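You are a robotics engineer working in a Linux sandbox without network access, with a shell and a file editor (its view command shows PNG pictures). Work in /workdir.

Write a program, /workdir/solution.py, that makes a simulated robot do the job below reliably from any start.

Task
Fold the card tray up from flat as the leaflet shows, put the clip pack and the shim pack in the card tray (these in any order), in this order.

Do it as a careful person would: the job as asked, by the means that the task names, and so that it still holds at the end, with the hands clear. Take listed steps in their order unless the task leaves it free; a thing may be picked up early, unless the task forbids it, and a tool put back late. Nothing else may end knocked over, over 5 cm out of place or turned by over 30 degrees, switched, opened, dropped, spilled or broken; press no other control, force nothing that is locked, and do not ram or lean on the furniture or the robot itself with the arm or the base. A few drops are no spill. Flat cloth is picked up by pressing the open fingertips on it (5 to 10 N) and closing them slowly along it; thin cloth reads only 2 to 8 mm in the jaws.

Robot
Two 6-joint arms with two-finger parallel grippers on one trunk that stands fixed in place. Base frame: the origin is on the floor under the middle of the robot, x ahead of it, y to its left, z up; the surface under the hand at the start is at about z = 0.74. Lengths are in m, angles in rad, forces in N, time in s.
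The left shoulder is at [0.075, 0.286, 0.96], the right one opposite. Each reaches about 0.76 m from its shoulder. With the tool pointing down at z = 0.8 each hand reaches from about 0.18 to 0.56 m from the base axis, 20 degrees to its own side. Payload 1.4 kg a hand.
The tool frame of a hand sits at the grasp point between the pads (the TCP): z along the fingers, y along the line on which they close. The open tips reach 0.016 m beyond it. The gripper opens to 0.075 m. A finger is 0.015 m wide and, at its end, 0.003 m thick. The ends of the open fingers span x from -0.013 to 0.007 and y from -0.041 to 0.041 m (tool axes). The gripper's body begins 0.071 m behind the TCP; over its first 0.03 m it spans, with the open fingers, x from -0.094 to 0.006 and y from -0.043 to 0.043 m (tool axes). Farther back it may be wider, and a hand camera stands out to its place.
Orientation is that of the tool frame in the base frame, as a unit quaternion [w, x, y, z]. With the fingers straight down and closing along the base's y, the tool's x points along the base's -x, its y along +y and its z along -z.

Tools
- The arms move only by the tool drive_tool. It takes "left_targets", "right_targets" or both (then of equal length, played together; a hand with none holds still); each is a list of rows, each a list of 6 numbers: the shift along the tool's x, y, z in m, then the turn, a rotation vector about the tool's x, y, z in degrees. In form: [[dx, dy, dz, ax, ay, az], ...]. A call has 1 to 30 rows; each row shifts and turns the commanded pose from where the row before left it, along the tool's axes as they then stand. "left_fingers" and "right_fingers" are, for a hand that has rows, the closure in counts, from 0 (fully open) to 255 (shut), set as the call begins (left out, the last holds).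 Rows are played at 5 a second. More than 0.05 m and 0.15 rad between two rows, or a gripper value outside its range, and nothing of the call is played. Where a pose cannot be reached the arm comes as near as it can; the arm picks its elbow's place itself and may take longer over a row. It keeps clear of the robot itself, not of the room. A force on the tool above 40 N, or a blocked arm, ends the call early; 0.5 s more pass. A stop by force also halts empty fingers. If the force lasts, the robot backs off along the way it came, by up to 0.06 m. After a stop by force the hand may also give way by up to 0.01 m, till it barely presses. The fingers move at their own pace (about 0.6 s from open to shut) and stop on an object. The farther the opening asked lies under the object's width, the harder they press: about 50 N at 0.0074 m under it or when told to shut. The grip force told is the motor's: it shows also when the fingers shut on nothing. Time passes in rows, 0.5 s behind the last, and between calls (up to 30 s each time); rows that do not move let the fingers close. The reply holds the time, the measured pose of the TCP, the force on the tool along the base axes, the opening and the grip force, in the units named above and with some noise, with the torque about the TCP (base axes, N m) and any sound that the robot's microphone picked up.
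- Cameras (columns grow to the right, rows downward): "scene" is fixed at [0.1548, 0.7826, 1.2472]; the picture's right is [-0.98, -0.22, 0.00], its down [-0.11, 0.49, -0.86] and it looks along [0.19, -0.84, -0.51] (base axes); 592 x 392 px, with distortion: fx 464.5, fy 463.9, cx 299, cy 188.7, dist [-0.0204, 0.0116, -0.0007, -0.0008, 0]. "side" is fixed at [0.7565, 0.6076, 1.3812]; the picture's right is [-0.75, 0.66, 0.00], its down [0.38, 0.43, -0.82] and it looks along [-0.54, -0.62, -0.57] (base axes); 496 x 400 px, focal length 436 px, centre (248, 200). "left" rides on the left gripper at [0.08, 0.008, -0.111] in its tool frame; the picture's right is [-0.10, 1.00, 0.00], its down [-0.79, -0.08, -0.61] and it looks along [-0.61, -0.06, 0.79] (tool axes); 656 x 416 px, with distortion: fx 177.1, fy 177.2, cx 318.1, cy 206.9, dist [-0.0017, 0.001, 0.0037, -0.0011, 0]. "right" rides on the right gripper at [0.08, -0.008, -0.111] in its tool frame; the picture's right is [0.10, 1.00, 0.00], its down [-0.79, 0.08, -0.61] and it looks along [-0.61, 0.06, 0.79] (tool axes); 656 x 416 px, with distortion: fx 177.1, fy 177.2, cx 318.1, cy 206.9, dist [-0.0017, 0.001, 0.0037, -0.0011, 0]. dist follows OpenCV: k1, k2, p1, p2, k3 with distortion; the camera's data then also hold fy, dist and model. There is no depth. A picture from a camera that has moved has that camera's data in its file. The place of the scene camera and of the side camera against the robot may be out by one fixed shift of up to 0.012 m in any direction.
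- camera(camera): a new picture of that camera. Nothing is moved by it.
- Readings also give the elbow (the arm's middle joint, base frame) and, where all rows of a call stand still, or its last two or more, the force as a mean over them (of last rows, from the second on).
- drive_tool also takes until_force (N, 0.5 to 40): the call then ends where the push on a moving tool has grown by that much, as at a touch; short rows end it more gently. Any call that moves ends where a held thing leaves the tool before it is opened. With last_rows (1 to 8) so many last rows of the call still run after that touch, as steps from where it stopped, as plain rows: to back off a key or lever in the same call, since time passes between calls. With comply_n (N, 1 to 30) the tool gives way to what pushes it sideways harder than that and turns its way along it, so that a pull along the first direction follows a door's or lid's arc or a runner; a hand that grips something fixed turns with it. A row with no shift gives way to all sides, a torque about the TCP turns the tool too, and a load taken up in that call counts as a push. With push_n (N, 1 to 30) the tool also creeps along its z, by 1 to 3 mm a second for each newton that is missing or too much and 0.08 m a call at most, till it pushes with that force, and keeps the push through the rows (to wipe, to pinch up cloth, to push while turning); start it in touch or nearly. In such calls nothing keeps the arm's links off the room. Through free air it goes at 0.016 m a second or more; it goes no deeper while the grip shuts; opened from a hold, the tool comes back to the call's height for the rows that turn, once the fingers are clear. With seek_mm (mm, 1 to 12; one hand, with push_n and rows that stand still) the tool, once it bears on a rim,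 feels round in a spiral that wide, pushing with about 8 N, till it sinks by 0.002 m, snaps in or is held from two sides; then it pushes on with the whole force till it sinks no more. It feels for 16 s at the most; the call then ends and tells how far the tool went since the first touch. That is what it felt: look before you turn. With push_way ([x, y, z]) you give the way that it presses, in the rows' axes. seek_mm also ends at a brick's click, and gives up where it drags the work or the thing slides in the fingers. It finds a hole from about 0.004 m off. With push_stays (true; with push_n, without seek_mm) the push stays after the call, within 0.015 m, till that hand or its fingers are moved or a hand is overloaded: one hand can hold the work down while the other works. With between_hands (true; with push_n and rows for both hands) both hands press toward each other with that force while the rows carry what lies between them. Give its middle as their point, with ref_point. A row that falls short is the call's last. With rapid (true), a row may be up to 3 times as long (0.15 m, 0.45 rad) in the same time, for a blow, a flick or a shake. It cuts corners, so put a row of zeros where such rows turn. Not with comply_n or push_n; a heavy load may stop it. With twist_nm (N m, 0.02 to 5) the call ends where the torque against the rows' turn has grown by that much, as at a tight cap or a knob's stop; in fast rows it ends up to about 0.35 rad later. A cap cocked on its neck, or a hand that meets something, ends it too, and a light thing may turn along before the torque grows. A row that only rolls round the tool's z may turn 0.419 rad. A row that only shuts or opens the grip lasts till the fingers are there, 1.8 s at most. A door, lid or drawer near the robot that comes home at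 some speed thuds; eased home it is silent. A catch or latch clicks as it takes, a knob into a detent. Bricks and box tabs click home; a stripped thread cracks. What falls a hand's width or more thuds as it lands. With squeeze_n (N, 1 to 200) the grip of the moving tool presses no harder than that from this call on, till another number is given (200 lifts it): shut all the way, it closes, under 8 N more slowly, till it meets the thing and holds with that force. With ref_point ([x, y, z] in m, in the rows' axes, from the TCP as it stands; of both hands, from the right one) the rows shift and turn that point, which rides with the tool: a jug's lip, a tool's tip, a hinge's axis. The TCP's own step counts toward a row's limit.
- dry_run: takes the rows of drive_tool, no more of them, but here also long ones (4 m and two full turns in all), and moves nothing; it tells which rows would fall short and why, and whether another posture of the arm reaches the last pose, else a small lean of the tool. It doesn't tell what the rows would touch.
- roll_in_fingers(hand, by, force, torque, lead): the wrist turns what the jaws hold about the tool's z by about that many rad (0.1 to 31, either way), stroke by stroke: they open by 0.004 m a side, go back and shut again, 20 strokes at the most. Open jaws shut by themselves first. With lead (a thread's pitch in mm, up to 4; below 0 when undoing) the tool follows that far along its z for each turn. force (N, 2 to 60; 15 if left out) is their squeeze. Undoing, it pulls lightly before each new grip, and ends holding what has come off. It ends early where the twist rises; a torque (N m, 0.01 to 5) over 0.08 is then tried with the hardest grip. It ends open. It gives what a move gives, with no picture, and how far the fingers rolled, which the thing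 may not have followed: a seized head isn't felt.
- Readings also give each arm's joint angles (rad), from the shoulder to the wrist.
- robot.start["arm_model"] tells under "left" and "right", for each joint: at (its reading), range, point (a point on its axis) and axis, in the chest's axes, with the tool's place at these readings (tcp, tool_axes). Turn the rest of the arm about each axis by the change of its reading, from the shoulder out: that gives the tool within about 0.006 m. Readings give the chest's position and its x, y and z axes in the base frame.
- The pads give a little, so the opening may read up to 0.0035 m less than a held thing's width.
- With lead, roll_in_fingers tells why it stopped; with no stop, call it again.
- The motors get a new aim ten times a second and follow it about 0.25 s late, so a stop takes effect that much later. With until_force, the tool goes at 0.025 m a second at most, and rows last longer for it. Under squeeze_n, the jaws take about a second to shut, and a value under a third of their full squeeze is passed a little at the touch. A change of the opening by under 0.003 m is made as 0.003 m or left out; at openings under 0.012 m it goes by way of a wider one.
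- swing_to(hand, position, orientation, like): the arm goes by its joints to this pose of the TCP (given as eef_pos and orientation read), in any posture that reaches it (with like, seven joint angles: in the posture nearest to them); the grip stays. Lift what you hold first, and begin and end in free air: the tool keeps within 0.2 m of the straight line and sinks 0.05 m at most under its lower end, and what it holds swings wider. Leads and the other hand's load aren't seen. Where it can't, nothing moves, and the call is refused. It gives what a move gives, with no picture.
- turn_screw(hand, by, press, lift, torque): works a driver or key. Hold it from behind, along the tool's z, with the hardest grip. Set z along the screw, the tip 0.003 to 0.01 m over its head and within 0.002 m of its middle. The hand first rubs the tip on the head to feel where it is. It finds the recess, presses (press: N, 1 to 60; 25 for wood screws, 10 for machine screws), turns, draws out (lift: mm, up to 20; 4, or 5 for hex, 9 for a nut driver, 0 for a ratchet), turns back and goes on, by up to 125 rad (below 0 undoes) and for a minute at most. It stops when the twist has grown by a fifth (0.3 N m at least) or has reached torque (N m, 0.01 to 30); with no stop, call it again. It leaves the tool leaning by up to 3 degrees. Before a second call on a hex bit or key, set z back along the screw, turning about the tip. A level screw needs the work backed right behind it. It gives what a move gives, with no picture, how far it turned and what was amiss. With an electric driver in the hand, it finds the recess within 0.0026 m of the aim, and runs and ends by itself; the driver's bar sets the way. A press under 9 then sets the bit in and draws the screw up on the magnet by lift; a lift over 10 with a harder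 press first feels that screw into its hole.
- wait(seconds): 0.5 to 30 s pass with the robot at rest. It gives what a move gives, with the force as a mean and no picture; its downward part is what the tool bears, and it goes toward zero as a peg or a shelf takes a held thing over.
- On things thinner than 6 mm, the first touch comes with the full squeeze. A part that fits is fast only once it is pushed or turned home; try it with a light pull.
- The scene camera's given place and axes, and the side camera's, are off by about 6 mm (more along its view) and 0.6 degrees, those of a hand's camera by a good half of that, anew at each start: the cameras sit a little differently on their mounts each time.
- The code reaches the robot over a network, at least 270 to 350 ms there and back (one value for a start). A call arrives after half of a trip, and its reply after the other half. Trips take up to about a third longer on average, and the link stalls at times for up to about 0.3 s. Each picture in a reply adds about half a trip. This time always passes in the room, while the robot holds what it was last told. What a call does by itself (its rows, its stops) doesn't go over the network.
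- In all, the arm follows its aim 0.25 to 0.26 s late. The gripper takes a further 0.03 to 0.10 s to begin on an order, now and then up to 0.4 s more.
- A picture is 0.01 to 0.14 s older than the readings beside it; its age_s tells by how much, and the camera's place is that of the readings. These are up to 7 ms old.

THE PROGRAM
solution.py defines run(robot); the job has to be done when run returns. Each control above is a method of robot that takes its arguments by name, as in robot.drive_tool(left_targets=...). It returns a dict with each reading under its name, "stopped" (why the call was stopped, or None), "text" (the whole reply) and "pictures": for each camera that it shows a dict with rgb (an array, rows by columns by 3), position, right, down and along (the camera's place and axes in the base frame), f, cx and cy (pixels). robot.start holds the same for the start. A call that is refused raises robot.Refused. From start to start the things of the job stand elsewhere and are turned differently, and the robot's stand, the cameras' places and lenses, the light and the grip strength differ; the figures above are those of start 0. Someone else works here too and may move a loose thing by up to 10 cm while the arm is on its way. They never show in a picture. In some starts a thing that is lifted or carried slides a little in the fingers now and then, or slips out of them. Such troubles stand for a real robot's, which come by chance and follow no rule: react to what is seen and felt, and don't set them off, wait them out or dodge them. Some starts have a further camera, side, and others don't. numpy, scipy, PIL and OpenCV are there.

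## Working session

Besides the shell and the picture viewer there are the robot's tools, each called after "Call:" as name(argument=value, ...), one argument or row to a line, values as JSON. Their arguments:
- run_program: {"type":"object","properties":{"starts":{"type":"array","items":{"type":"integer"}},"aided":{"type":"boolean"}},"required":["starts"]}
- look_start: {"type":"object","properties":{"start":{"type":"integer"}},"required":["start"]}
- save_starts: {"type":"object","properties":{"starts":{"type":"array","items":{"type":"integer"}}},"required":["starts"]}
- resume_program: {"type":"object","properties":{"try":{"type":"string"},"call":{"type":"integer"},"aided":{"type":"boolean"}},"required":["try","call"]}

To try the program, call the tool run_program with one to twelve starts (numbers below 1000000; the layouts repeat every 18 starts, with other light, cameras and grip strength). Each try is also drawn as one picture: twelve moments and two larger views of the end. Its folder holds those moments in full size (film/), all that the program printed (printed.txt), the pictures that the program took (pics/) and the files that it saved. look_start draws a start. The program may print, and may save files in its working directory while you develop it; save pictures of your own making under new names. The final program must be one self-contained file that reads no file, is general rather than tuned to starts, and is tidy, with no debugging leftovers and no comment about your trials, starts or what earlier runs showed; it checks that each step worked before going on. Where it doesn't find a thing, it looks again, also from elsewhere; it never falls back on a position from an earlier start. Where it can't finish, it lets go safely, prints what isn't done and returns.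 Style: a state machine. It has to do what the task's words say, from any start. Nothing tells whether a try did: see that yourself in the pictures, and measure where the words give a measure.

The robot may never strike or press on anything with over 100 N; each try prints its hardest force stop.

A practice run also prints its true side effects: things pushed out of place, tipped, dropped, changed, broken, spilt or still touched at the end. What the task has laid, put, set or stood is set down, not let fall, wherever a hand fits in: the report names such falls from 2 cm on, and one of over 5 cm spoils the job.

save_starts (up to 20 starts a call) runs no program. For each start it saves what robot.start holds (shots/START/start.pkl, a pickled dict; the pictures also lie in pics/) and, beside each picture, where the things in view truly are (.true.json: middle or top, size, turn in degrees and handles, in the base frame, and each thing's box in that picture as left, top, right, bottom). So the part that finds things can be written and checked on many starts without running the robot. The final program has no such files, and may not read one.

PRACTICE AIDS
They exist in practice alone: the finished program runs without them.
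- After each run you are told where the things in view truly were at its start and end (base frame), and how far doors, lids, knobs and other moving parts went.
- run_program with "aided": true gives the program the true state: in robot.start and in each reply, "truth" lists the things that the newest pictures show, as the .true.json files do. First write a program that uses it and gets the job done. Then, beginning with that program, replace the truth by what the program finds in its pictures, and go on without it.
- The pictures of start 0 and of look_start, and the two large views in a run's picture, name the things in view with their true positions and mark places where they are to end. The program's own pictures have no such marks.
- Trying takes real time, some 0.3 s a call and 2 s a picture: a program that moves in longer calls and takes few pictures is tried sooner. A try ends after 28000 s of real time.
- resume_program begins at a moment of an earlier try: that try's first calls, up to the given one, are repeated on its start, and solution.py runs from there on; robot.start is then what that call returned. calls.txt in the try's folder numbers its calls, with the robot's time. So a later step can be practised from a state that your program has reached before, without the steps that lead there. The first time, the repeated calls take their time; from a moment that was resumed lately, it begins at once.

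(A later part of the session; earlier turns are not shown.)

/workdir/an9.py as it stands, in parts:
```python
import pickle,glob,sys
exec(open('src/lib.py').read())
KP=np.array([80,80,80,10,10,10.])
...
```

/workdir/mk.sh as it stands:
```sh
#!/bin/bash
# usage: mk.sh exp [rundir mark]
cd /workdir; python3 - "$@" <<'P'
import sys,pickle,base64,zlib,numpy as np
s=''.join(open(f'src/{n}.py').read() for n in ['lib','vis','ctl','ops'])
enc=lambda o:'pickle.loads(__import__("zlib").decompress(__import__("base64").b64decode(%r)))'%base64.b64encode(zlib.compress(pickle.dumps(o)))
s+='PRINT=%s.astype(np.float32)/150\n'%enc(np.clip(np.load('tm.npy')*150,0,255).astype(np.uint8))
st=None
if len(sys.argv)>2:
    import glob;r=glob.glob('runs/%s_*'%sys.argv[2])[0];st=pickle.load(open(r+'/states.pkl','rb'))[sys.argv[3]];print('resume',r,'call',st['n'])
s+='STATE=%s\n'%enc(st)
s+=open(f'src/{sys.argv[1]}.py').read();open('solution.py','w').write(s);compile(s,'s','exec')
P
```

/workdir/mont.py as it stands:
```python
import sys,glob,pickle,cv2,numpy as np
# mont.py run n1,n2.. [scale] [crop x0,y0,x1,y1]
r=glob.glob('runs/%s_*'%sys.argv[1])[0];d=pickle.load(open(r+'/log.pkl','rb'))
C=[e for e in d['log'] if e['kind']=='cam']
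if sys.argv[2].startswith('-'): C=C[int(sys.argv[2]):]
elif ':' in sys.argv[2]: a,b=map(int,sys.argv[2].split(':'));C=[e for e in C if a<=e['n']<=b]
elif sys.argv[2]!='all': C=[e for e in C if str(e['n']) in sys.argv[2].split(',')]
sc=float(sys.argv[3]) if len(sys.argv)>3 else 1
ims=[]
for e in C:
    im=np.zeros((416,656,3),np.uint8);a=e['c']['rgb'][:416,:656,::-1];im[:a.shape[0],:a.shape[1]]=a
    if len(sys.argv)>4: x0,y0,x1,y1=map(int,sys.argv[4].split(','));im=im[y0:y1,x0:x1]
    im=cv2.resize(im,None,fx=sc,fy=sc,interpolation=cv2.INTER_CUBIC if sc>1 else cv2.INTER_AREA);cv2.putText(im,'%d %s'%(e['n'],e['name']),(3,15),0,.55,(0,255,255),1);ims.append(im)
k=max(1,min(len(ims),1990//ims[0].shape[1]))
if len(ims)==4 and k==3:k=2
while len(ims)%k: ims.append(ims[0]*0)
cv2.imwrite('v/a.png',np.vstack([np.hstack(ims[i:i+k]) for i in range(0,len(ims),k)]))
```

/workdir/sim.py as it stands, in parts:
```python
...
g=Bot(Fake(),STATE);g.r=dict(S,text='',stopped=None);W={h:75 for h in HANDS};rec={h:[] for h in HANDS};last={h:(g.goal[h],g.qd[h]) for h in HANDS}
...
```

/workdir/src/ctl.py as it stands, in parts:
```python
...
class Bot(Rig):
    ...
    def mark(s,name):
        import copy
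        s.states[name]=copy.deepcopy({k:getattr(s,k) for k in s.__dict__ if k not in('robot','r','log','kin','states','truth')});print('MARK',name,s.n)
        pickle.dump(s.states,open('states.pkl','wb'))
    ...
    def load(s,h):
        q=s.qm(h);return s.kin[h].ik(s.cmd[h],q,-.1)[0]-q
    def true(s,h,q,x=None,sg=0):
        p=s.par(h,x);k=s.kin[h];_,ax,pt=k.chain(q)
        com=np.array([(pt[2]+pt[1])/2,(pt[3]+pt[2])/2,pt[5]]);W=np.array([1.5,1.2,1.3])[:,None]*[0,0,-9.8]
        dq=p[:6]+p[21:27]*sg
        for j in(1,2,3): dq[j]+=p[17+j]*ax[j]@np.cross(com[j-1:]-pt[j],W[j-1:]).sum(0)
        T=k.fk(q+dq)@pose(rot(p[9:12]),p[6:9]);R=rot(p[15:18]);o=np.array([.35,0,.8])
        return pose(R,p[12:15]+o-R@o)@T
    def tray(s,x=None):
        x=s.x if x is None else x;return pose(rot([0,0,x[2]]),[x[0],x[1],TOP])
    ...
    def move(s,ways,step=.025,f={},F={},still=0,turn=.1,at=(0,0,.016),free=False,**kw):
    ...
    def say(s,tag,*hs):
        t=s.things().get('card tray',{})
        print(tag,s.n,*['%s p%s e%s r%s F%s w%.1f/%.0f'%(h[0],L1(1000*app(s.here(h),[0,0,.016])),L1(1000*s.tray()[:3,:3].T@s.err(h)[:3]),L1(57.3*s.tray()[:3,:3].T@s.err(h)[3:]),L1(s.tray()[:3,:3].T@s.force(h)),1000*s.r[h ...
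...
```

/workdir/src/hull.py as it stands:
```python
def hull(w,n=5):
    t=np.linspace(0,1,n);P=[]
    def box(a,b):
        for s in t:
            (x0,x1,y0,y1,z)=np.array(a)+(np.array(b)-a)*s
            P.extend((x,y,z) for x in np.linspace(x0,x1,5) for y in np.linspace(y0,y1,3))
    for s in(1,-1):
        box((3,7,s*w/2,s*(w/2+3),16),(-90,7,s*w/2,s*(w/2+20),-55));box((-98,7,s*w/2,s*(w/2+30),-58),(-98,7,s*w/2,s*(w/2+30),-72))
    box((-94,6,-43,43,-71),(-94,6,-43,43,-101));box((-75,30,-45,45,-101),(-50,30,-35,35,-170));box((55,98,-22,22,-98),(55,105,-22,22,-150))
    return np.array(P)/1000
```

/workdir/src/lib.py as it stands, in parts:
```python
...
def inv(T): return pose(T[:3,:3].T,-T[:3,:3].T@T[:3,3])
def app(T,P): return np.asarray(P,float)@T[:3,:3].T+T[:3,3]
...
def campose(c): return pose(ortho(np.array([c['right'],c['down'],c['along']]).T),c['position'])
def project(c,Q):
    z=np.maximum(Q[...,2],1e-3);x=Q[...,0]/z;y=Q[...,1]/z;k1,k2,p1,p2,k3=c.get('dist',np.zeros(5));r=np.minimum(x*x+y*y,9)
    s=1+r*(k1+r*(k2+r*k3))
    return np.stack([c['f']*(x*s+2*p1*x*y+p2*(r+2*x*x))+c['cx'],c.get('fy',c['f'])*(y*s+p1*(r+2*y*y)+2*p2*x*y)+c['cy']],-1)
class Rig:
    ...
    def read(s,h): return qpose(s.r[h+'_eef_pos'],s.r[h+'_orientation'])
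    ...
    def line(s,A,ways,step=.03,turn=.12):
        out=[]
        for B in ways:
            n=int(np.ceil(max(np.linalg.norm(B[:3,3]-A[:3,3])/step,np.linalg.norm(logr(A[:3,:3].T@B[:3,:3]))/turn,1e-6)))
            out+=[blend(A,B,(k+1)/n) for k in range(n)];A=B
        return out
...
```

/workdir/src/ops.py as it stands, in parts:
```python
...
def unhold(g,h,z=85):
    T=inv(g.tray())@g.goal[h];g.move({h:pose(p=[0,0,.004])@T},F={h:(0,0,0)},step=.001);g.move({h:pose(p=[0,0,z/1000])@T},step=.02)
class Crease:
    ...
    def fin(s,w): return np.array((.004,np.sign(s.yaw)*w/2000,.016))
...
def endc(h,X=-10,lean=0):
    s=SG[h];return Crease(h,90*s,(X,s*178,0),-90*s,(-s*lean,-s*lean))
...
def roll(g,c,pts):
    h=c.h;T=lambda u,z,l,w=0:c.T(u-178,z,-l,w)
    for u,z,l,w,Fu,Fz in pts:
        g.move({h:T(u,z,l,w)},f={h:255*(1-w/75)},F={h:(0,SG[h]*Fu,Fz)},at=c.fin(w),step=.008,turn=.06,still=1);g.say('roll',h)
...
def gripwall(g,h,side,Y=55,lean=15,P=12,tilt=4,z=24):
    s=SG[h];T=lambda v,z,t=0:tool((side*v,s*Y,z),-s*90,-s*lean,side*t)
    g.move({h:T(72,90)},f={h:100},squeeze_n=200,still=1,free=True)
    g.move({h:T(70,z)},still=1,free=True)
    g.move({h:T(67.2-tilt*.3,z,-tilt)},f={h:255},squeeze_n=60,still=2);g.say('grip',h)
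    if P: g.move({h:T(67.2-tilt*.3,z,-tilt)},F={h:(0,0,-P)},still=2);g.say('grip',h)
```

View /workdir/runs/057_start6/film.png

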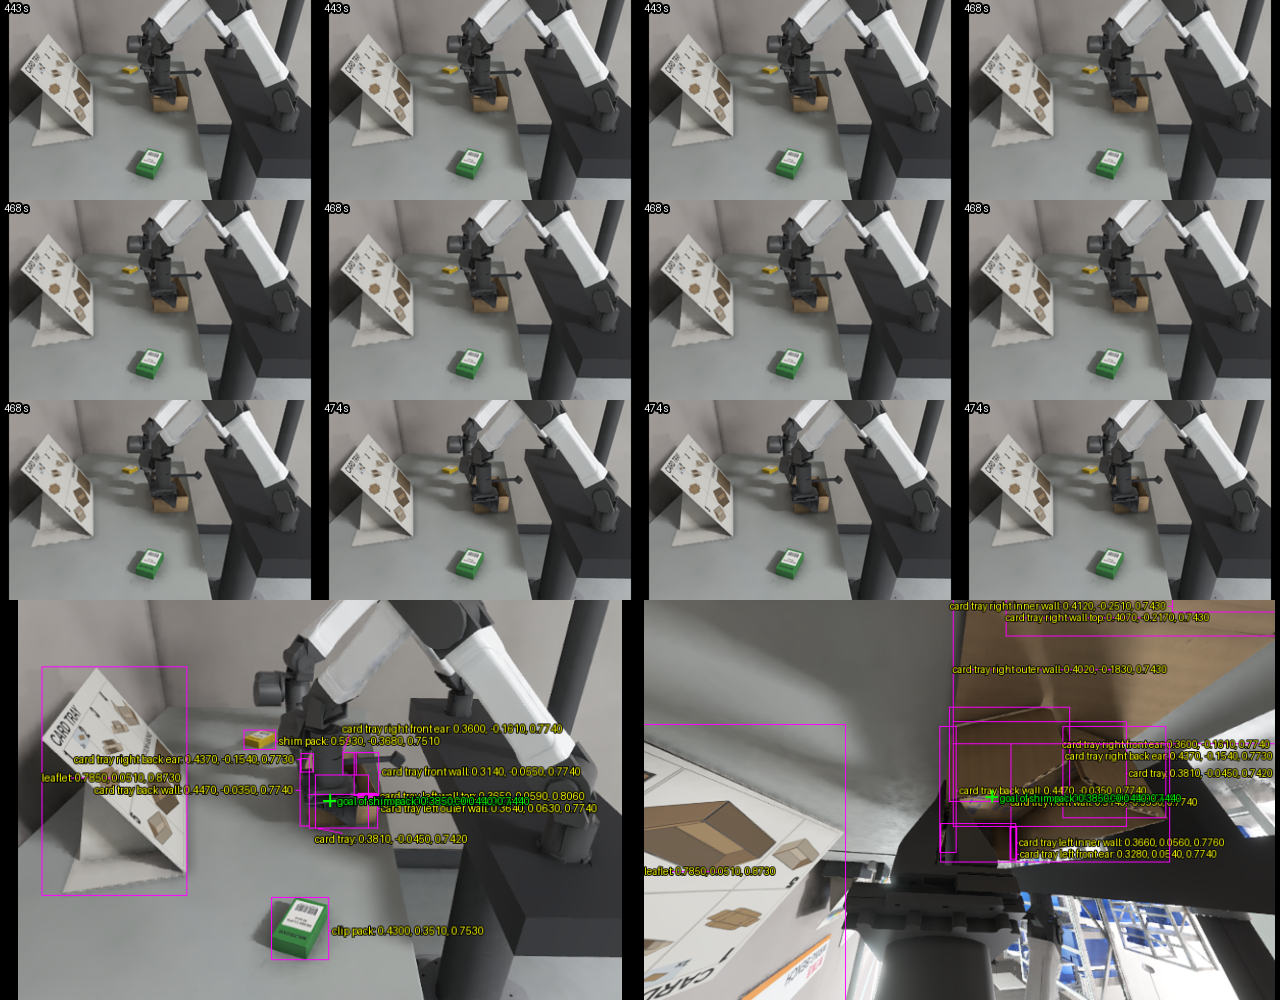

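```bash
cd /workdir && python3 mont.py 042 all 1 && python3 - <<'P'
import json
t=json.load(open('/workdir/shots/6/pics/000_side.true.json'))
for x in t['things']: print(x)
P
```

```text
{'name': 'card tray', 'centre': [0.438, -0.08, 0.741], 'size': [0.216, 0.133, 0.003], 'yaw': -90.0, 'tilt': 0, 'foot_top_z': [0.74, 0.743], 'box': [203, 185, 304, 260]}
{'name': 'clip pack', 'centre': [0.43, 0.351, 0.753], 'size': [0.052, 0.085, 0.026], 'yaw': -19.0, 'tilt': 0, 'foot_top_z': [0.74, 0.766], 'box': [92, 128, 119, 147]}
{'name': 'card tray inside', 'top': [0.442, -0.08, 0.743], 'size': [0.172, 0.106], 'yaw': -90.0}
{'name': 'shim pack', 'centre': [0.593, -0.368, 0.751], 'size': [0.055, 0.075, 0.022], 'yaw': -32.0, 'tilt': 0, 'foot_top_z': [0.74, 0.762], 'box': [366, 213, 402, 250]}
{'name': 'card tray right front ear', 'centre': [0.34, -0.214, 0.741], 'handles': [[0.344, -0.239, 0.741]], 'moves': 'turns', 'axis': [-1.0, 0.01, 0.0], 'pivot': [0.339, -0.184, 0.741], 'now': 0.0, 'shut_open': [90.0, 0.0], 'box': [290, 282, 296, 296]}
{'name': 'card tray front wall', 'centre': [0.34, -0.079, 0.741], 'moves': 'turns', 'axis': [0.01, 1.0, 0.0], 'pivot': [0.371, -0.079, 0.741], 'now': 0.0, 'shut_open': [90.0, 0.0], 'box': [190, 228, 262, 290]}
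{'name': 'card tray right outer wall', 'centre': [0.437, -0.22, 0.741], 'moves': 'turns', 'axis': [-1.0, 0.01, 0.0], 'pivot': [0.437, -0.188, 0.741], 'now': 0.0, 'shut_open': [90.0, 0.0], 'box': [291, 227, 326, 286]}
{'name': 'card tray right wall top', 'centre': [0.437, -0.255, 0.741], 'moves': 'turns', 'axis': [-1.0, 0.01, 0.0], 'pivot': [0.437, -0.251, 0.741], 'now': 0.0, 'shut_open': [90.0, 0.0], 'box': [300, 240, 327, 285]}
{'name': 'card tray right inner wall', 'centre': [0.437, -0.289, 0.741], 'handles': [[0.437, -0.312, 0.741]], 'moves': 'turns', 'axis': [-1.0, 0.01, 0.0], 'pivot': [0.437, -0.258, 0.741], 'now': 0.0, 'shut_open': [90.0, 0.0], 'box': [303, 241, 348, 297]}
{'name': 'card tray left front ear', 'centre': [0.342, 0.056, 0.741], 'handles': [[0.346, 0.08, 0.741]], 'moves': 'turns', 'axis': [1.0, -0.01, 0.0], 'pivot': [0.34, 0.026, 0.741], 'now': 0.0, 'shut_open': [90.0, 0.0], 'box': [173, 218, 203, 248]}
{'name': 'card tray right back ear', 'centre': [0.534, -0.215, 0.741], 'handles': [[0.53, -0.24, 0.741]], 'moves': 'turns', 'axis': [-1.0, 0.01, 0.0], 'pivot': [0.536, -0.185, 0.741], 'now': 0.0, 'shut_open': [90.0, 0.0], 'box': [304, 206, 333, 237]}
{'name': 'card tray back wall', 'centre': [0.536, -0.08, 0.741], 'moves': 'turns', 'axis': [-0.01, -1.0, 0.0], 'pivot': [0.504, -0.08, 0.741], 'now': 0.0, 'shut_open': [90.0, 0.0], 'box': [232, 166, 315, 217]}
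{'name': 'card tray left outer wall', 'centre': [0.439, 0.06, 0.741], 'moves': 'turns', 'axis': [1.0, -0.01, 0.0], 'pivot': [0.438, 0.028, 0.741], 'now': 0.0, 'shut_open': [90.0, 0.0], 'box': [181, 172, 230, 227]}
{'name': 'card tray left wall top', 'centre': [0.439, 0.095, 0.741], 'moves': 'turns', 'axis': [1.0, -0.01, 0.0], 'pivot': [0.439, 0.091, 0.741], 'now': 0.0, 'shut_open': [90.0, 0.0], 'box': [180, 172, 209, 214]}
{'name': 'card tray left inner wall', 'centre': [0.439, 0.129, 0.741], 'handles': [[0.439, 0.153, 0.741]], 'moves': 'turns', 'axis': [1.0, -0.01, 0.0], 'pivot': [0.439, 0.098, 0.741], 'now': 0.0, 'shut_open': [90.0, 0.0], 'box': [170, 162, 207, 212]}
{'name': 'card tray left back ear', 'centre': [0.535, 0.054, 0.741], 'handles': [[0.532, 0.079, 0.741]], 'moves': 'turns', 'axis': [1.0, -0.01, 0.0], 'pivot': [0.537, 0.025, 0.741], 'now': 0.0, 'shut_open': [90.0, 0.0], 'box': [213, 160, 244, 184]}
```

View /workdir/v/a.png

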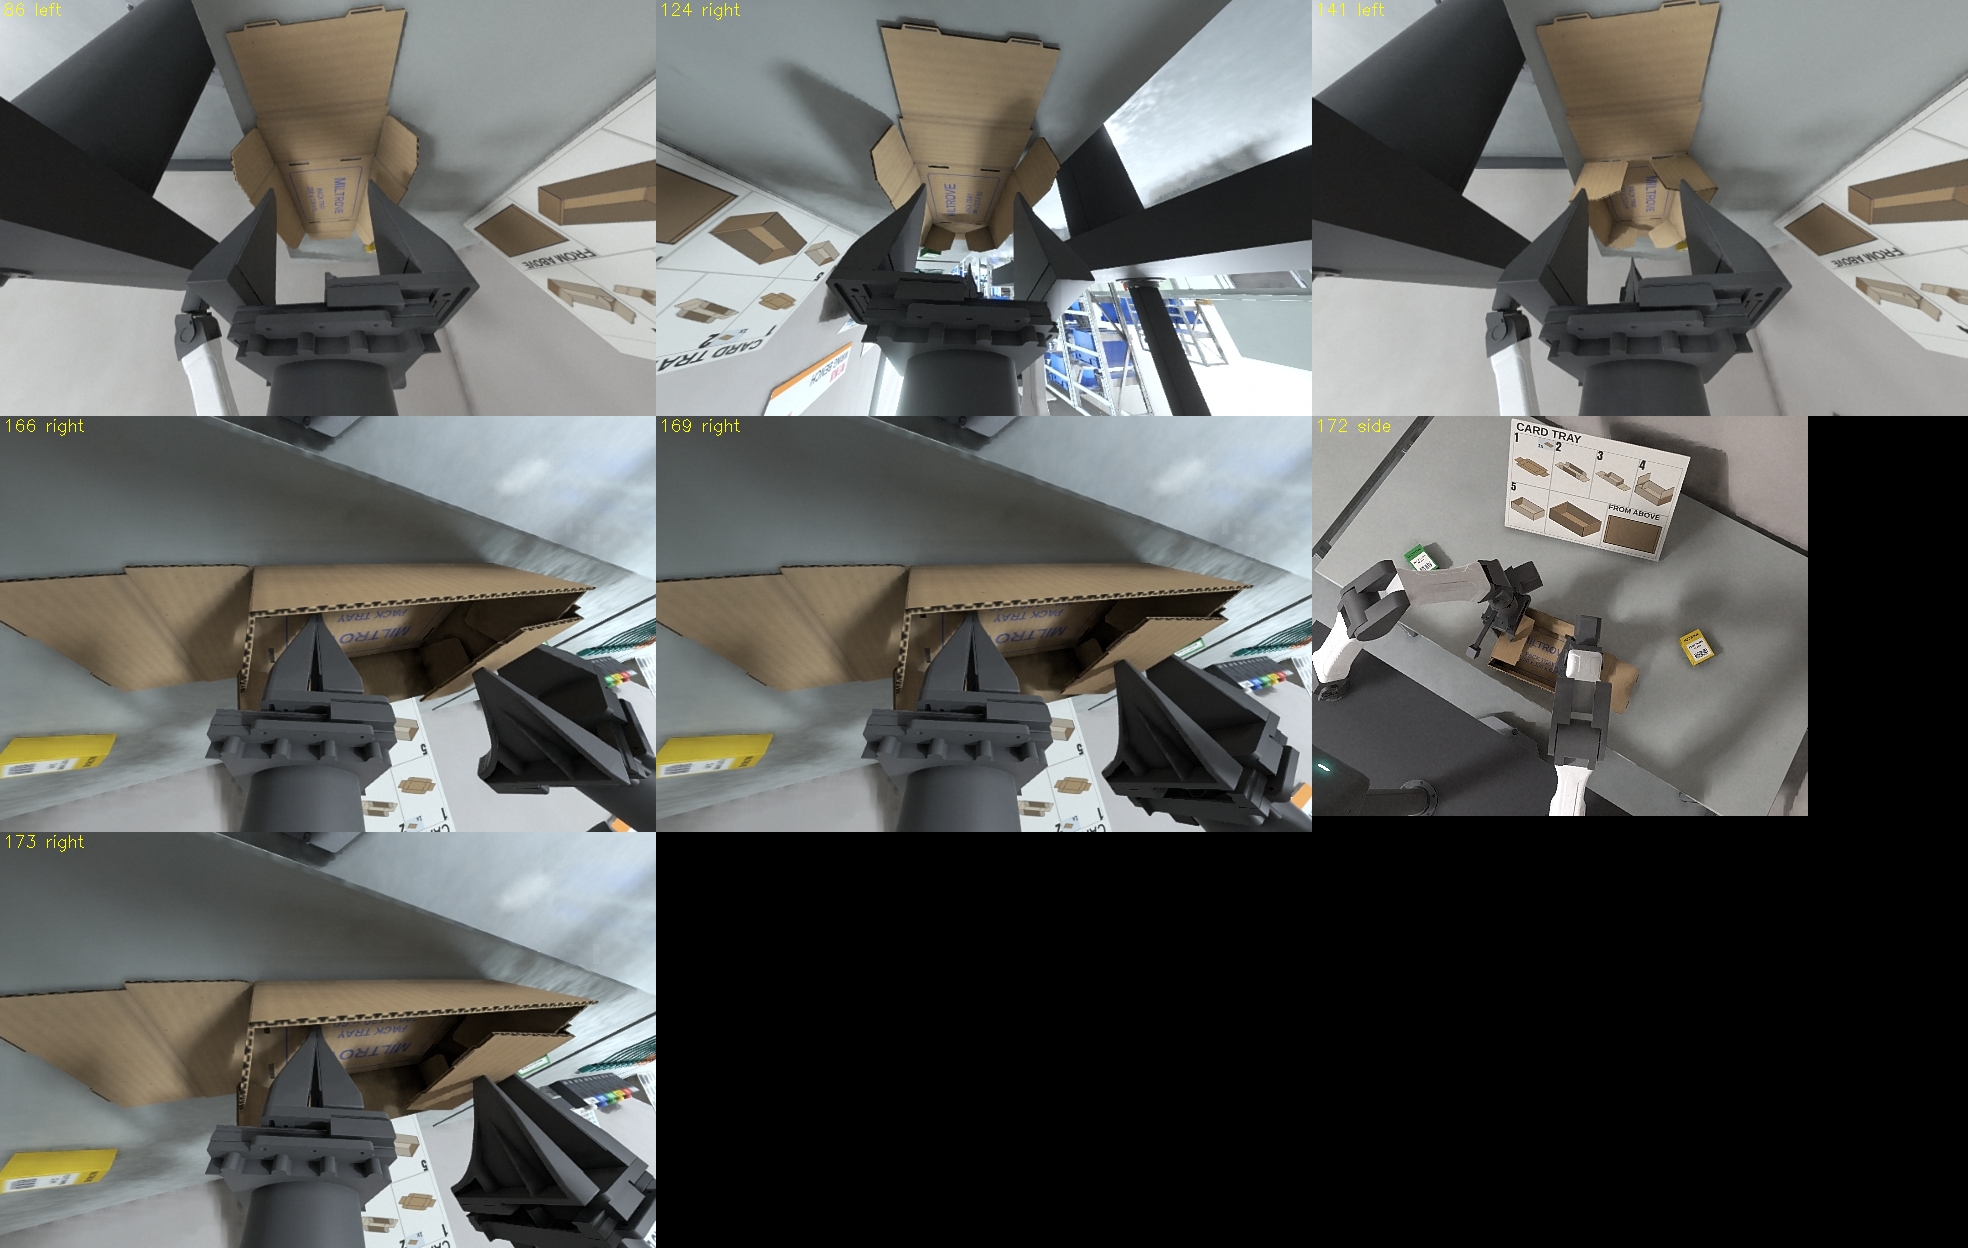

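```bash
cd /workdir && cat >> src/ops.py <<'E'
def heard(g): return g.r['text'].count('click')
def endroll(g,h,o,c):
    T=lambda u,z,l,w=0:c.T(u-178,z,-l,w)
    roll(g,c,[(98,102,48,30,0,0),(77,99,40,60,-2,-2),(60,80,25,60,-3,-3)]);g.mark('r1'+h)
    unhold(g,o,90)
    gripwall(g,o,-1,62,25,0);g.move({o:inv(g.tray())@g.goal[o]},f={o:130},still=2);unhold(g,o,70)
    gripwall(g,o,1,62,25,10,-1);g.mark('gripped'+h)
    roll(g,c,[(54,62,10,60,-3,-5),(56,45,0,57,-3,-6),(63,31,0,49,-2,-6),(75,22,0,36,-1,-6)]);g.mark('r2'+h)
    g.move({h:T(104,16,0,0)},f={h:255},squeeze_n=200,F={h:(0,0,-8)},at=c.fin(0),still=4,step=.012);g.say('shut',h);g.mark('r3'+h)
    for S,Fz in((6,-12),(200,-8),(6,-15)):
        if heard(g): break
        g.move({h:T(99,18,0,9)},f={h:255},squeeze_n=S,F={h:(0,0,Fz)},at=c.fin(0),still=6);g.say('S%d'%S,h)
    g.mark('r4'+h)
E
cat > src/e23.py <<'E'
def job(g):
    h='left';o='right';c=endc(h)
    endroll(g,h,o,c)
E
./mk.sh e23 045 ploughed && python3 sim.py
```

```text
resume runs/045_start6 call 170
done 193
```

Call:
resume_program(
  try="runs/045_start6",
  call=170,
  aided=true,
)

```text
start 6: the program ran to its end; ended at 442 s after 23 calls; force stops 0; side effects: ct tray back is still touched; ct tray left side is still touched; ct tray left inner is still touched; picture: runs/059_start6/film.png
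truly, at the start (base frame, m): card tray middle [0.438, -0.08, 0.741], turned -90.0 degrees; clip pack middle [0.43, 0.351, 0.753], turned -19.0 degrees; card tray inside top [0.442, -0.08, 0.743], turned -90.0 degrees; shim pack middle [0.593, -0.368, 0.751], turned -32.0 degrees; card tray right front ear middle [0.34, -0.214, 0.741], turned to 0.0 degrees (shut 90.0, open 0.0); card tray front wall middle [0.34, -0.079, 0.741], turned to 0.0 degrees (shut 90.0, open 0.0); card tray right outer wall middle [0.437, -0.22, 0.741], turned to 0.0 degrees (shut 90.0, open 0.0); card tray right wall top middle [0.437, -0.255, 0.741], turned to 0.0 degrees (shut 90.0, open 0.0); card tray right inner wall middle [0.437, -0.289, 0.741], turned to 0.0 degrees (shut 90.0, open 0.0); card tray left front ear middle [0.342, 0.056, 0.741], turned to 0.0 degrees (shut 90.0, open 0.0); card tray right back ear middle [0.534, -0.215, 0.741], turned to 0.0 degrees (shut 90.0, open 0.0); card tray back wall middle [0.536, -0.08, 0.741], turned to 0.0 degrees (shut 90.0, open 0.0); card tray left outer wall middle [0.439, 0.06, 0.741], turned to 0.0 degrees (shut 90.0, open 0.0); card tray left wall top middle [0.439, 0.095, 0.741], turned to 0.0 degrees (shut 90.0, open 0.0); card tray left inner wall middle [0.439, 0.129, 0.741], turned to 0.0 degrees (shut 90.0, open 0.0); card tray left back ear middle [0.535, 0.054, 0.741], turned to 0.0 degrees (shut 90.0, open 0.0)
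truly, at the end (base frame, m): card tray middle [0.382, -0.05, 0.741], turned -81.0 degrees; clip pack middle [0.43, 0.351, 0.753], turned -19.0 degrees; card tray inside top [0.386, -0.049, 0.743], turned -81.0 degrees; shim pack middle [0.593, -0.368, 0.751], turned -32.0 degrees; card tray left inner wall middle [0.367, 0.051, 0.775], turned to 106.2 degrees (shut 90.0, open 0.0); card tray left outer wall middle [0.366, 0.057, 0.773], turned to 89.8 degrees (shut 90.0, open 0.0); card tray left front ear middle [0.329, 0.048, 0.773], turned to 89.6 degrees (shut 90.0, open 0.0); card tray left wall top middle [0.367, 0.054, 0.805], turned to 73.9 degrees (shut 90.0, open 0.0); card tray left back ear middle [0.403, 0.059, 0.772], turned to 89.6 degrees (shut 90.0, open 0.0); card tray right back ear middle [0.439, -0.16, 0.772], turned to 66.8 degrees (shut 90.0, open 0.0); card tray back wall middle [0.449, -0.04, 0.773], turned to 88.8 degrees (shut 90.0, open 0.0); card tray right outer wall middle [0.403, -0.188, 0.742], turned to 0.7 degrees (shut 90.0, open 0.0); card tray right front ear middle [0.36, -0.166, 0.773], turned to 76.8 degrees (shut 90.0, open 0.0); card tray front wall middle [0.315, -0.06, 0.773], turned to 86.7 degrees (shut 90.0, open 0.0); card tray right wall top middle [0.408, -0.223, 0.742], turned to 0.0 degrees (shut 90.0, open 0.0); card tray right inner wall middle [0.413, -0.257, 0.743], turned to -0.0 degrees (shut 90.0, open 0.0)
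truly, parts that move: card tray right front ear turns from 90 (shut) to 0 (open) degrees: 0 at the start, 0 to 77.1 on the way, 76.8 at the end; card tray front wall turns from 90 (shut) to 0 (open) degrees: 0 at the start, 0 to 92.1 on the way, 86.7 at the end; card tray right outer wall turns from 90 (shut) to 0 (open) degrees: 0 at the start, 0 to 0.7 on the way, 0.7 at the end; card tray right wall top turns from 90 (shut) to 0 (open) degrees: 0 at the start, 0 to 0 on the way, 0 at the end; card tray right inner wall turns from 90 (shut) to 0 (open) degrees: 0 at the start, 0 to 0 on the way, -0 at the end; card tray left front ear turns from 90 (shut) to 0 (open) degrees: 0 at the start, 0 to 98.2 on the way, 89.6 at the end; card tray right back ear turns from 90 (shut) to 0 (open) degrees: 0 at the start, 0 to 67 on the way, 66.8 at the end; card tray back wall turns from 90 (shut) to 0 (open) degrees: 0 at the start, 0 to 92.1 on the way, 88.8 at the end
roll 171 l p(-1.7 108.9 92.7) e(4.1 0.9 1.8) r(-0.1 -0.4 0.6) F(0.7 1.6 3.8) w30.1/0 | LI=16 LO=85 LT=7 LbE=88 LfE=88 RbE=67 RfE=77 b=76 f=80 (381, -47, 741, -82, 0)
roll 172 l p(-6.1 98.0 83.2) e(-0.0 -1.7 3.3) r(-1.0 0.5 -0.1) F(-4.0 3.6 2.9) w60.0/1 | LI=24 LO=90 LT=13 LbE=91 LfE=91 RbE=67 RfE=77 b=76 f=80 (381, -47, 741, -82, 0)
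roll 173 l p(-6.9 81.8 68.8) e(-0.8 -5.1 1.3) r(-1.1 0.2 0.1) F(-4.0 3.3 1.3) w60.0/0 | LI=28 LO=92 LT=39 LbE=96 LfE=98 RbE=67 RfE=77 b=76 f=80 (381, -47, 741, -82, 0)
MARK r1left 173
grip 178 r p(-61.5 -61.6 27.1) e(4.1 0.1 3.0) r(1.0 -1.7 0.5) F(-4.7 -0.9 2.4) w2.1/59 | LI=27 LO=90 LT=42 LbE=94 LfE=90 RbE=67 RfE=77 b=76 f=92 (381, -48, 742, -81, 0)
grip 184 r p(69.6 -60.1 22.9) e(2.0 1.9 -1.1) r(0.2 -0.4 0.4) F(-3.7 -1.1 0.6) w1.9/59 | LI=26 LO=90 LT=42 LbE=90 LfE=90 RbE=67 RfE=77 b=89 f=88 (383, -50, 742, -81, 0)
grip 185 r p(69.5 -60.2 23.9) e(1.9 1.7 -0.2) r(0.3 -0.4 0.4) F(-3.3 -0.9 8.7) w1.9/59 | LI=26 LO=90 LT=43 LbE=90 LfE=90 RbE=67 RfE=77 b=89 f=88 (383, -50, 741, -81, 0)
MARK grippedleft 185
roll 186 l p(-5.0 77.4 53.6) e(0.9 -5.8 -3.2) r(-1.2 -0.2 0.5) F(-4.2 4.4 2.3) w60.0/0 | LI=26 LO=90 LT=68 LbE=90 LfE=90 RbE=67 RfE=77 b=89 f=88 (383, -50, 741, -81, 0)
roll 187 l p(-4.0 75.3 39.6) e(1.8 -8.6 -5.4) r(-2.2 -0.7 0.7) F(-4.4 5.2 2.4) w57.0/0 | LI=25 LO=90 LT=87 LbE=90 LfE=90 RbE=67 RfE=77 b=89 f=88 (383, -50, 741, -81, 0)
roll 188 l p(-3.6 76.4 24.4) e(1.9 -10.7 -6.6) r(-1.6 -1.5 -0.4) F(-0.2 -0.1 4.4) w49.0/0 | LI=30 LO=90 LT=100 LbE=90 LfE=90 RbE=67 RfE=77 b=89 f=87 (383, -50, 741, -81, 0)
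roll 189 l p(-3.7 82.9 17.0) e(1.8 -9.8 -5.0) r(-1.0 -1.8 -0.6) F(-2.2 -0.3 4.7) w36.2/1 | LI=47 LO=90 LT=100 LbE=90 LfE=90 RbE=67 RfE=77 b=89 f=87 (383, -50, 741, -81, 0)
MARK r2left 189
shut 190 l p(-3.8 96.2 16.4) e(1.9 -7.6 0.4) r(-0.8 -1.1 -1.0) F(4.0 -6.4 7.6) w8.5/59 | LI=111 LO=90 LT=69 LbE=90 LfE=90 RO=1 RbE=67 RfE=77 b=88 f=87 (382, -50, 741, -81, 0)
MARK r3left 190
S6 191 l p(-4.1 96.2 15.8) e(1.6 -7.1 -2.2) r(-0.8 -1.1 -1.0) F(1.0 -3.4 6.8) w9.1/10 | LI=107 LO=90 LT=73 LbE=90 LfE=90 RO=1 RbE=67 RfE=77 b=89 f=87 (382, -50, 741, -81, 0)
S200 192 l p(-5.8 97.6 16.4) e(-0.0 -5.8 -1.6) r(-0.4 -0.8 -1.1) F(1.9 -3.5 3.7) w8.6/59 | LI=107 LO=90 LT=73 LbE=90 LfE=90 RO=1 RbE=67 RfE=77 b=89 f=87 (382, -50, 741, -81, 0)
S6 193 l p(-4.2 96.3 15.3) e(1.5 -7.1 -2.7) r(-0.7 -1.3 -1.1) F(1.1 -3.2 9.1) w9.1/9 | LI=106 LO=90 LT=74 LbE=90 LfE=90 RO=1 RbE=67 RfE=77 b=89 f=87 (382, -50, 741, -81, 0)
MARK r4left 193
MARK end 193
```

```bash
cd /workdir && cat > src/e24.py <<'E'
def job(g):
    h='left';o='right';c=endc(h)
    T=lambda u,z,l,w=0:c.T(u-178,z,-l,w)
    g.move({h:T(101,16,0,9)},f={h:255},squeeze_n=6,F={h:(0,0,-5)},at=c.fin(0),still=4);g.say('S',h)
    for Fz in(-10,-14,-18,-22):
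        if heard(g): break
        g.move({h:T(101,14,0,9)},F={h:(0,0,Fz)},at=c.fin(0),still=3);g.say('F%d'%Fz,h)
    g.move({h:T(101,16,0,9)},F={h:(0,0,0)},at=c.fin(0),still=2)
    g.move({h:T(94,16,0,22)},f={h:180},squeeze_n=200,still=4);g.say('open',h)
    g.move({h:T(90,85,0,30)},f={h:150},still=2);g.say('up',h);g.mark('r5left')
E
./mk.sh e24 059 r3left
```

```text
resume runs/059_start6 call 190
```

Call:
resume_program(
  try="runs/059_start6",
  call=190,
  aided=true,
)

```text
start 6: the program ran to its end; ended at 444 s after 5 calls; force stops 0; side effects: ct tray back is still touched; picture: runs/060_start6/film.png
truly, at the start (base frame, m): card tray middle [0.438, -0.08, 0.741], turned -90.0 degrees; clip pack middle [0.43, 0.351, 0.753], turned -19.0 degrees; card tray inside top [0.442, -0.08, 0.743], turned -90.0 degrees; shim pack middle [0.593, -0.368, 0.751], turned -32.0 degrees; card tray right front ear middle [0.34, -0.214, 0.741], turned to 0.0 degrees (shut 90.0, open 0.0); card tray front wall middle [0.34, -0.079, 0.741], turned to 0.0 degrees (shut 90.0, open 0.0); card tray right outer wall middle [0.437, -0.22, 0.741], turned to 0.0 degrees (shut 90.0, open 0.0); card tray right wall top middle [0.437, -0.255, 0.741], turned to 0.0 degrees (shut 90.0, open 0.0); card tray right inner wall middle [0.437, -0.289, 0.741], turned to 0.0 degrees (shut 90.0, open 0.0); card tray left front ear middle [0.342, 0.056, 0.741], turned to 0.0 degrees (shut 90.0, open 0.0); card tray right back ear middle [0.534, -0.215, 0.741], turned to 0.0 degrees (shut 90.0, open 0.0); card tray back wall middle [0.536, -0.08, 0.741], turned to 0.0 degrees (shut 90.0, open 0.0); card tray left outer wall middle [0.439, 0.06, 0.741], turned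 to 0.0 degrees (shut 90.0, open 0.0); card tray left wall top middle [0.439, 0.095, 0.741], turned to 0.0 degrees (shut 90.0, open 0.0); card tray left inner wall middle [0.439, 0.129, 0.741], turned to 0.0 degrees (shut 90.0, open 0.0); card tray left back ear middle [0.535, 0.054, 0.741], turned to 0.0 degrees (shut 90.0, open 0.0)
truly, at the end (base frame, m): card tray middle [0.382, -0.05, 0.742], turned -82.0 degrees; clip pack middle [0.43, 0.351, 0.753], turned -19.0 degrees; card tray inside top [0.386, -0.049, 0.743], turned -82.0 degrees; shim pack middle [0.593, -0.368, 0.751], turned -32.0 degrees; card tray left wall top middle [0.367, 0.054, 0.805], turned to 80.9 degrees (shut 90.0, open 0.0); card tray right back ear middle [0.439, -0.159, 0.772], turned to 66.8 degrees (shut 90.0, open 0.0); card tray back wall middle [0.449, -0.04, 0.773], turned to 88.8 degrees (shut 90.0, open 0.0); card tray left inner wall middle [0.367, 0.05, 0.775], turned to 98.4 degrees (shut 90.0, open 0.0); card tray left outer wall middle [0.366, 0.057, 0.773], turned to 89.6 degrees (shut 90.0, open 0.0); card tray left front ear middle [0.33, 0.048, 0.773], turned to 89.6 degrees (shut 90.0, open 0.0); card tray left back ear middle [0.404, 0.06, 0.772], turned to 89.6 degrees (shut 90.0, open 0.0); card tray right outer wall middle [0.403, -0.188, 0.742], turned to 0.7 degrees (shut 90.0, open 0.0); card tray right front ear middle [0.361, -0.166, 0.773], turned to 76.8 degrees (shut 90.0, open 0.0); card tray right wall top middle [0.408, -0.223, 0.742], turned to 0.0 degrees (shut 90.0, open 0.0); card tray front wall middle [0.315, -0.06, 0.773], turned to 87.8 degrees (shut 90.0, open 0.0); card tray right inner wall middle [0.413, -0.257, 0.743], turned to -0.0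 degrees (shut 90.0, open 0.0)
truly, parts that move: card tray right front ear turns from 90 (shut) to 0 (open) degrees: 0 at the start, 0 to 77 on the way, 76.8 at the end; card tray front wall turns from 90 (shut) to 0 (open) degrees: 0 at the start, 0 to 92 on the way, 87.8 at the end; card tray right outer wall turns from 90 (shut) to 0 (open) degrees: 0 at the start, 0 to 0.7 on the way, 0.7 at the end; card tray right wall top turns from 90 (shut) to 0 (open) degrees: 0 at the start, 0 to 0 on the way, 0 at the end; card tray right inner wall turns from 90 (shut) to 0 (open) degrees: 0 at the start, 0 to 0 on the way, -0 at the end; card tray left front ear turns from 90 (shut) to 0 (open) degrees: 0 at the start, 0 to 98.2 on the way, 89.6 at the end; card tray right back ear turns from 90 (shut) to 0 (open) degrees: 0 at the start, 0 to 67 on the way, 66.8 at the end; card tray back wall turns from 90 (shut) to 0 (open) degrees: 0 at the start, 0 to 89.3 on the way, 88.8 at the end
S 191 l p(-3.6 96.0 16.2) e(2.1 -9.3 0.2) r(-1.0 -1.2 -1.0) F(2.8 -5.5 4.6) w9.1/10 | LI=108 LO=90 LT=72 LbE=90 LfE=90 RO=1 RbE=67 RfE=77 b=89 f=87 (382, -50, 741, -81, 0)
  ! 192 heard: click, click
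F-10 192 l p(-4.0 96.1 13.4) e(1.6 -9.0 -0.6) r(-1.3 -1.4 -1.2) F(1.3 -3.6 10.7) w9.8/7 | LI=99 LO=90 LT=81 LbE=90 LfE=90 RO=1 RbE=67 RfE=77 b=89 f=87 (382, -50, 741, -81, 0)
open 194 l p(-9.2 103.8 16.7) e(-3.2 -1.3 0.7) r(0.1 0.1 -0.8) F(-0.9 -0.4 -1.4) w22.6/0 | LI=98 LO=90 LT=81 LbE=90 LfE=90 RO=1 RbE=67 RfE=77 b=89 f=88 (382, -50, 742, -82, 0)
up 195 l p(-11.1 105.3 85.6) e(-5.0 0.2 0.6) r(0.4 0.3 -0.9) F(-0.6 -0.7 -1.9) w30.6/0 | LI=98 LO=90 LT=81 LbE=90 LfE=90 RO=1 RbE=67 RfE=77 b=89 f=88 (382, -50, 742, -82, 0)
MARK r5left 195
MARK end 195
```

```bash
cd /workdir && python3 - <<'P'
import pickle,json,numpy as np
for s in range(36):
    d=pickle.load(open(f'shots/{s}/start.pkl','rb'));T={}
    for c in d['pictures']:
        for t in json.load(open(f'shots/{s}/pics/000_{c}.true.json'))['things']: T[t['name']]=t
    f=lambda n:'%4d %4d %4d'%(*(np.array(T[n]['centre'][:2])*1000),T[n]['yaw']) if n in T else '   -    -    -'
    print('%2d'%s,'tray',f('card tray'),'| clip',f('clip pack'),'| shim',f('shim pack'),'| leaf',f('leaflet'),'| L',(np.array(d['left_eef_pos'])*1000).astype(int),'R',(np.array(d['right_eef_pos'])*1000).astype(int),[n for n in T if not n.startswith('card tray') and n not in('clip pack','shim pack','leaflet')] or '', T['leaflet']['size'] if s<2 and 'leaflet' in T else '')
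P
```

```text
 0 tray  337  -27  101 | clip  322  342   62 | shim  411 -395  164 | leaf    -    -    - | L [ 263   64 1007] R [ 250 -481  990]  
 1 tray  532  108  -73 | clip  646  534  -12 | shim  563 -222  106 | leaf    -    -    - | L [269 577 952] R [ 291 -413  997]  
 2 tray  532   65  -78 | clip  590  339  156 | shim  522 -262   42 | leaf    -    -    - | L [246 485 991] R [318 -89 951]  
 3 tray  359  169  -62 | clip  448  469  -74 | shim  450 -200   65 | leaf    -    -    - | L [189 527 998] R [ 391 -411  941]  
 4 tray  325  -54  -68 | clip  509  183  165 | shim  420 -408  172 | leaf    -    -    - | L [363 465 952] R [ 331 -211  949]  
 5 tray  266  202  -54 | clip  105  507 -159 | shim  394  -97  -63 | leaf    -    -    - | L [ 69 572 992] R [267  40 974]  
 6 tray  438  -80  -90 | clip  430  351  -19 | shim  593 -368  -32 | leaf    -    -    - | L [ 253   97 1003] R [ 358 -160  951]  
 7 tray  414 -106  -90 | clip  531  148   -6 | shim  594 -284 -131 | leaf    -    -    - | L [361 468 952] R [ 229 -498  999]  
 8 tray  414   68 -117 | clip  532  338  -13 | shim  445 -287   75 | leaf    -    -    - | L [299 554 954] R [319 -86 951]  
 9 tray  434  -64   97 | clip  506  283 -169 | shim  532 -528 -110 | leaf    -    -    - | L [291 422 998] R [ 329 -217  951]  
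10 tray  454  -50 -108 | clip  385  352 -138 | shim  346 -343  -30 | leaf    -    -    - | L [308 120 951] R [ 308 -121  992]  
11 tray  415  143  -83 | clip  377  558  -97 | shim  405 -214  140 | leaf    -    -    - | L [297 343 950] R [267 -33 951]  
12 tray  527  -94  -77 | clip  539  294  172 | shim  591 -376  -54 | leaf    -    -    - | L [281 433 951] R [ 293 -557  952]  
13 tray  505   31 -110 | clip  562  328  -21 | shim  597 -290   -6 | leaf    -    -    - | L [313 534 951] R [ 270 -455  949]  
14 tray  499  -15  -68 | clip  506  340 -123 | shim  623 -396   97 | leaf    -    -    - | L [318  99 978] R [ 314 -533  951]  
15 tray  412 -130   75 | clip  502  314  -31 | shim  545 -347  153 | leaf    -    -    - | L [362 470 948] R [ 280 -568  952]  
16 tray  491   -5  -88 | clip  378  345  -70 | shim  518 -352   29 | leaf    -    -    - | L [300 144 990] R [ 309 -119  950]  
17 tray  455  109   45 | clip  395  403   80 | shim  593 -208  134 | leaf    -    -    - | L [ 305  252 1000] R [320 -81 951]  
18 tray  337  -27  101 | clip  322  342   62 | shim  411 -395  164 | leaf    -    -    - | L [316  99 951] R [ 345 -189  951]  
19 tray  532  108  -73 | clip  646  534  -12 | shim  563 -222  106 | leaf    -    -    - | L [270 582 951] R [ 367 -459  951]  
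20 tray  532   65  -78 | clip  590  339  156 | shim  522 -262   42 | leaf    -    -    - | L [247 485 997] R [ 346 -497  951]  
21 tray  359  169  -62 | clip  448  469  -74 | shim  450 -200   65 | leaf    -    -    - | L [189 533 980] R [ 307 -378  946]  
22 tray  325  -54  -68 | clip  509  183  165 | shim  420 -408  172 | leaf    -    -    - | L [ 264   53 1007] R [ 327 -219  949]  
23 tray  267  202  -54 | clip  105  507 -159 | shim  394  -97  -63 | leaf    -    -    - | L [ 69 660 931] R [270   8 951]  
24 tray  438  -80  -90 | clip  430  351  -19 | shim  593 -368  -32 | leaf    -    -    - | L [319  89 951] R [ 358 -160  951]  
25 tray  414 -106  -90 | clip  531  148   -6 | shim  594 -284 -131 | leaf    -    -    - | L [361 468 952] R [ 230 -502  987]  
26 tray  414   68 -117 | clip  532  338  -13 | shim  445 -287   75 | leaf    -    -    - | L [299 146 987] R [257 -81 989]  
27 tray  434  -64   97 | clip  506  283 -169 | shim  532 -528 -110 | leaf    -    -    - | L [360 469 951] R [ 316 -236  951]  
28 tray  454  -50 -108 | clip  385  352 -138 | shim  346 -343  -30 | leaf    -    -    - | L [307 122 951] R [ 382 -199  950]  
29 tray  415  143  -83 | clip  377  558  -97 | shim  405 -214  140 | leaf    -    -    - | L [342 361 950] R [269 -11 951]  
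30 tray  527  -94  -77 | clip  539  294  172 | shim  591 -376  -54 | leaf    -    -    - | L [350 483 955] R [ 240 -489 1010]  
31 tray  505   31 -110 | clip  562  328  -21 | shim  597 -290   -6 | leaf    -    -    - | L [315 538 952] R [ 270 -455  949]  
32 tray  499  -15  -68 | clip  506  340 -123 | shim  623 -396   97 | leaf    -    -    - | L [308 122 950] R [ 255 -469  984]  
33 tray  412 -130   75 | clip  502  314  -31 | shim  545 -347  153 | leaf    -    -    - | L [286 421 974] R [ 281 -571  953]  
34 tray  491   -5  -88 | clip  378  345  -70 | shim  518 -352   29 | leaf    -    -    - | L [309 120 949] R [ 305 -130  950]  
35 tray  455  109   45 | clip  395  403   80 | shim  593 -208  134 | leaf    -    -    - | L [ 308  248 1024] R [ 366 -459  951]  
```

```bash
cd /workdir && cat > /tmp/top.py <<'P'
import pickle,numpy as np,cv2,sys
exec(open('src/lib.py').read())
ims=[]
for s in range(18):
    d=pickle.load(open(f'shots/{s}/start.pkl','rb'))
    X,Y=np.meshgrid(np.arange(.9,0,-.003),np.arange(.7,-.7,-.003),indexing='ij')
    P=np.stack([X,Y,0*X+.74],-1);out=np.zeros(X.shape+(3,),np.uint8)
    for n in sys.argv[1:]:
        c=d['pictures'][n];Q=app(inv(campose(c)),P);m=project(c,Q).astype(np.float32)
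        a=cv2.remap(c['rgb'],m[...,0],m[...,1],cv2.INTER_LINEAR);ok=(a.sum(2)>0)&(Q[...,2]>0);out[ok]=a[ok]
    out=out[...,::-1].copy()
    px=lambda x,y:(int((.7-y)/.003),int((.9-x)/.003))
    cv2.rectangle(out,px(.4+.128,.24),px(.4-.128,-.24),(0,0,255),1)
    for x in(.2,.3,.6,.7): cv2.line(out,px(x,.7),px(x,.66),(0,255,255),1)
    cv2.putText(out,str(s),(3,15),0,.6,(0,255,255),2);ims.append(out)
ims+=[ims[0]*0]*2
cv2.imwrite('v/a.png',np.vstack([np.hstack(ims[i:i+4]) for i in range(0,20,4)]))
P
python3 /tmp/top.py scene side
```

```text
(no output)
```

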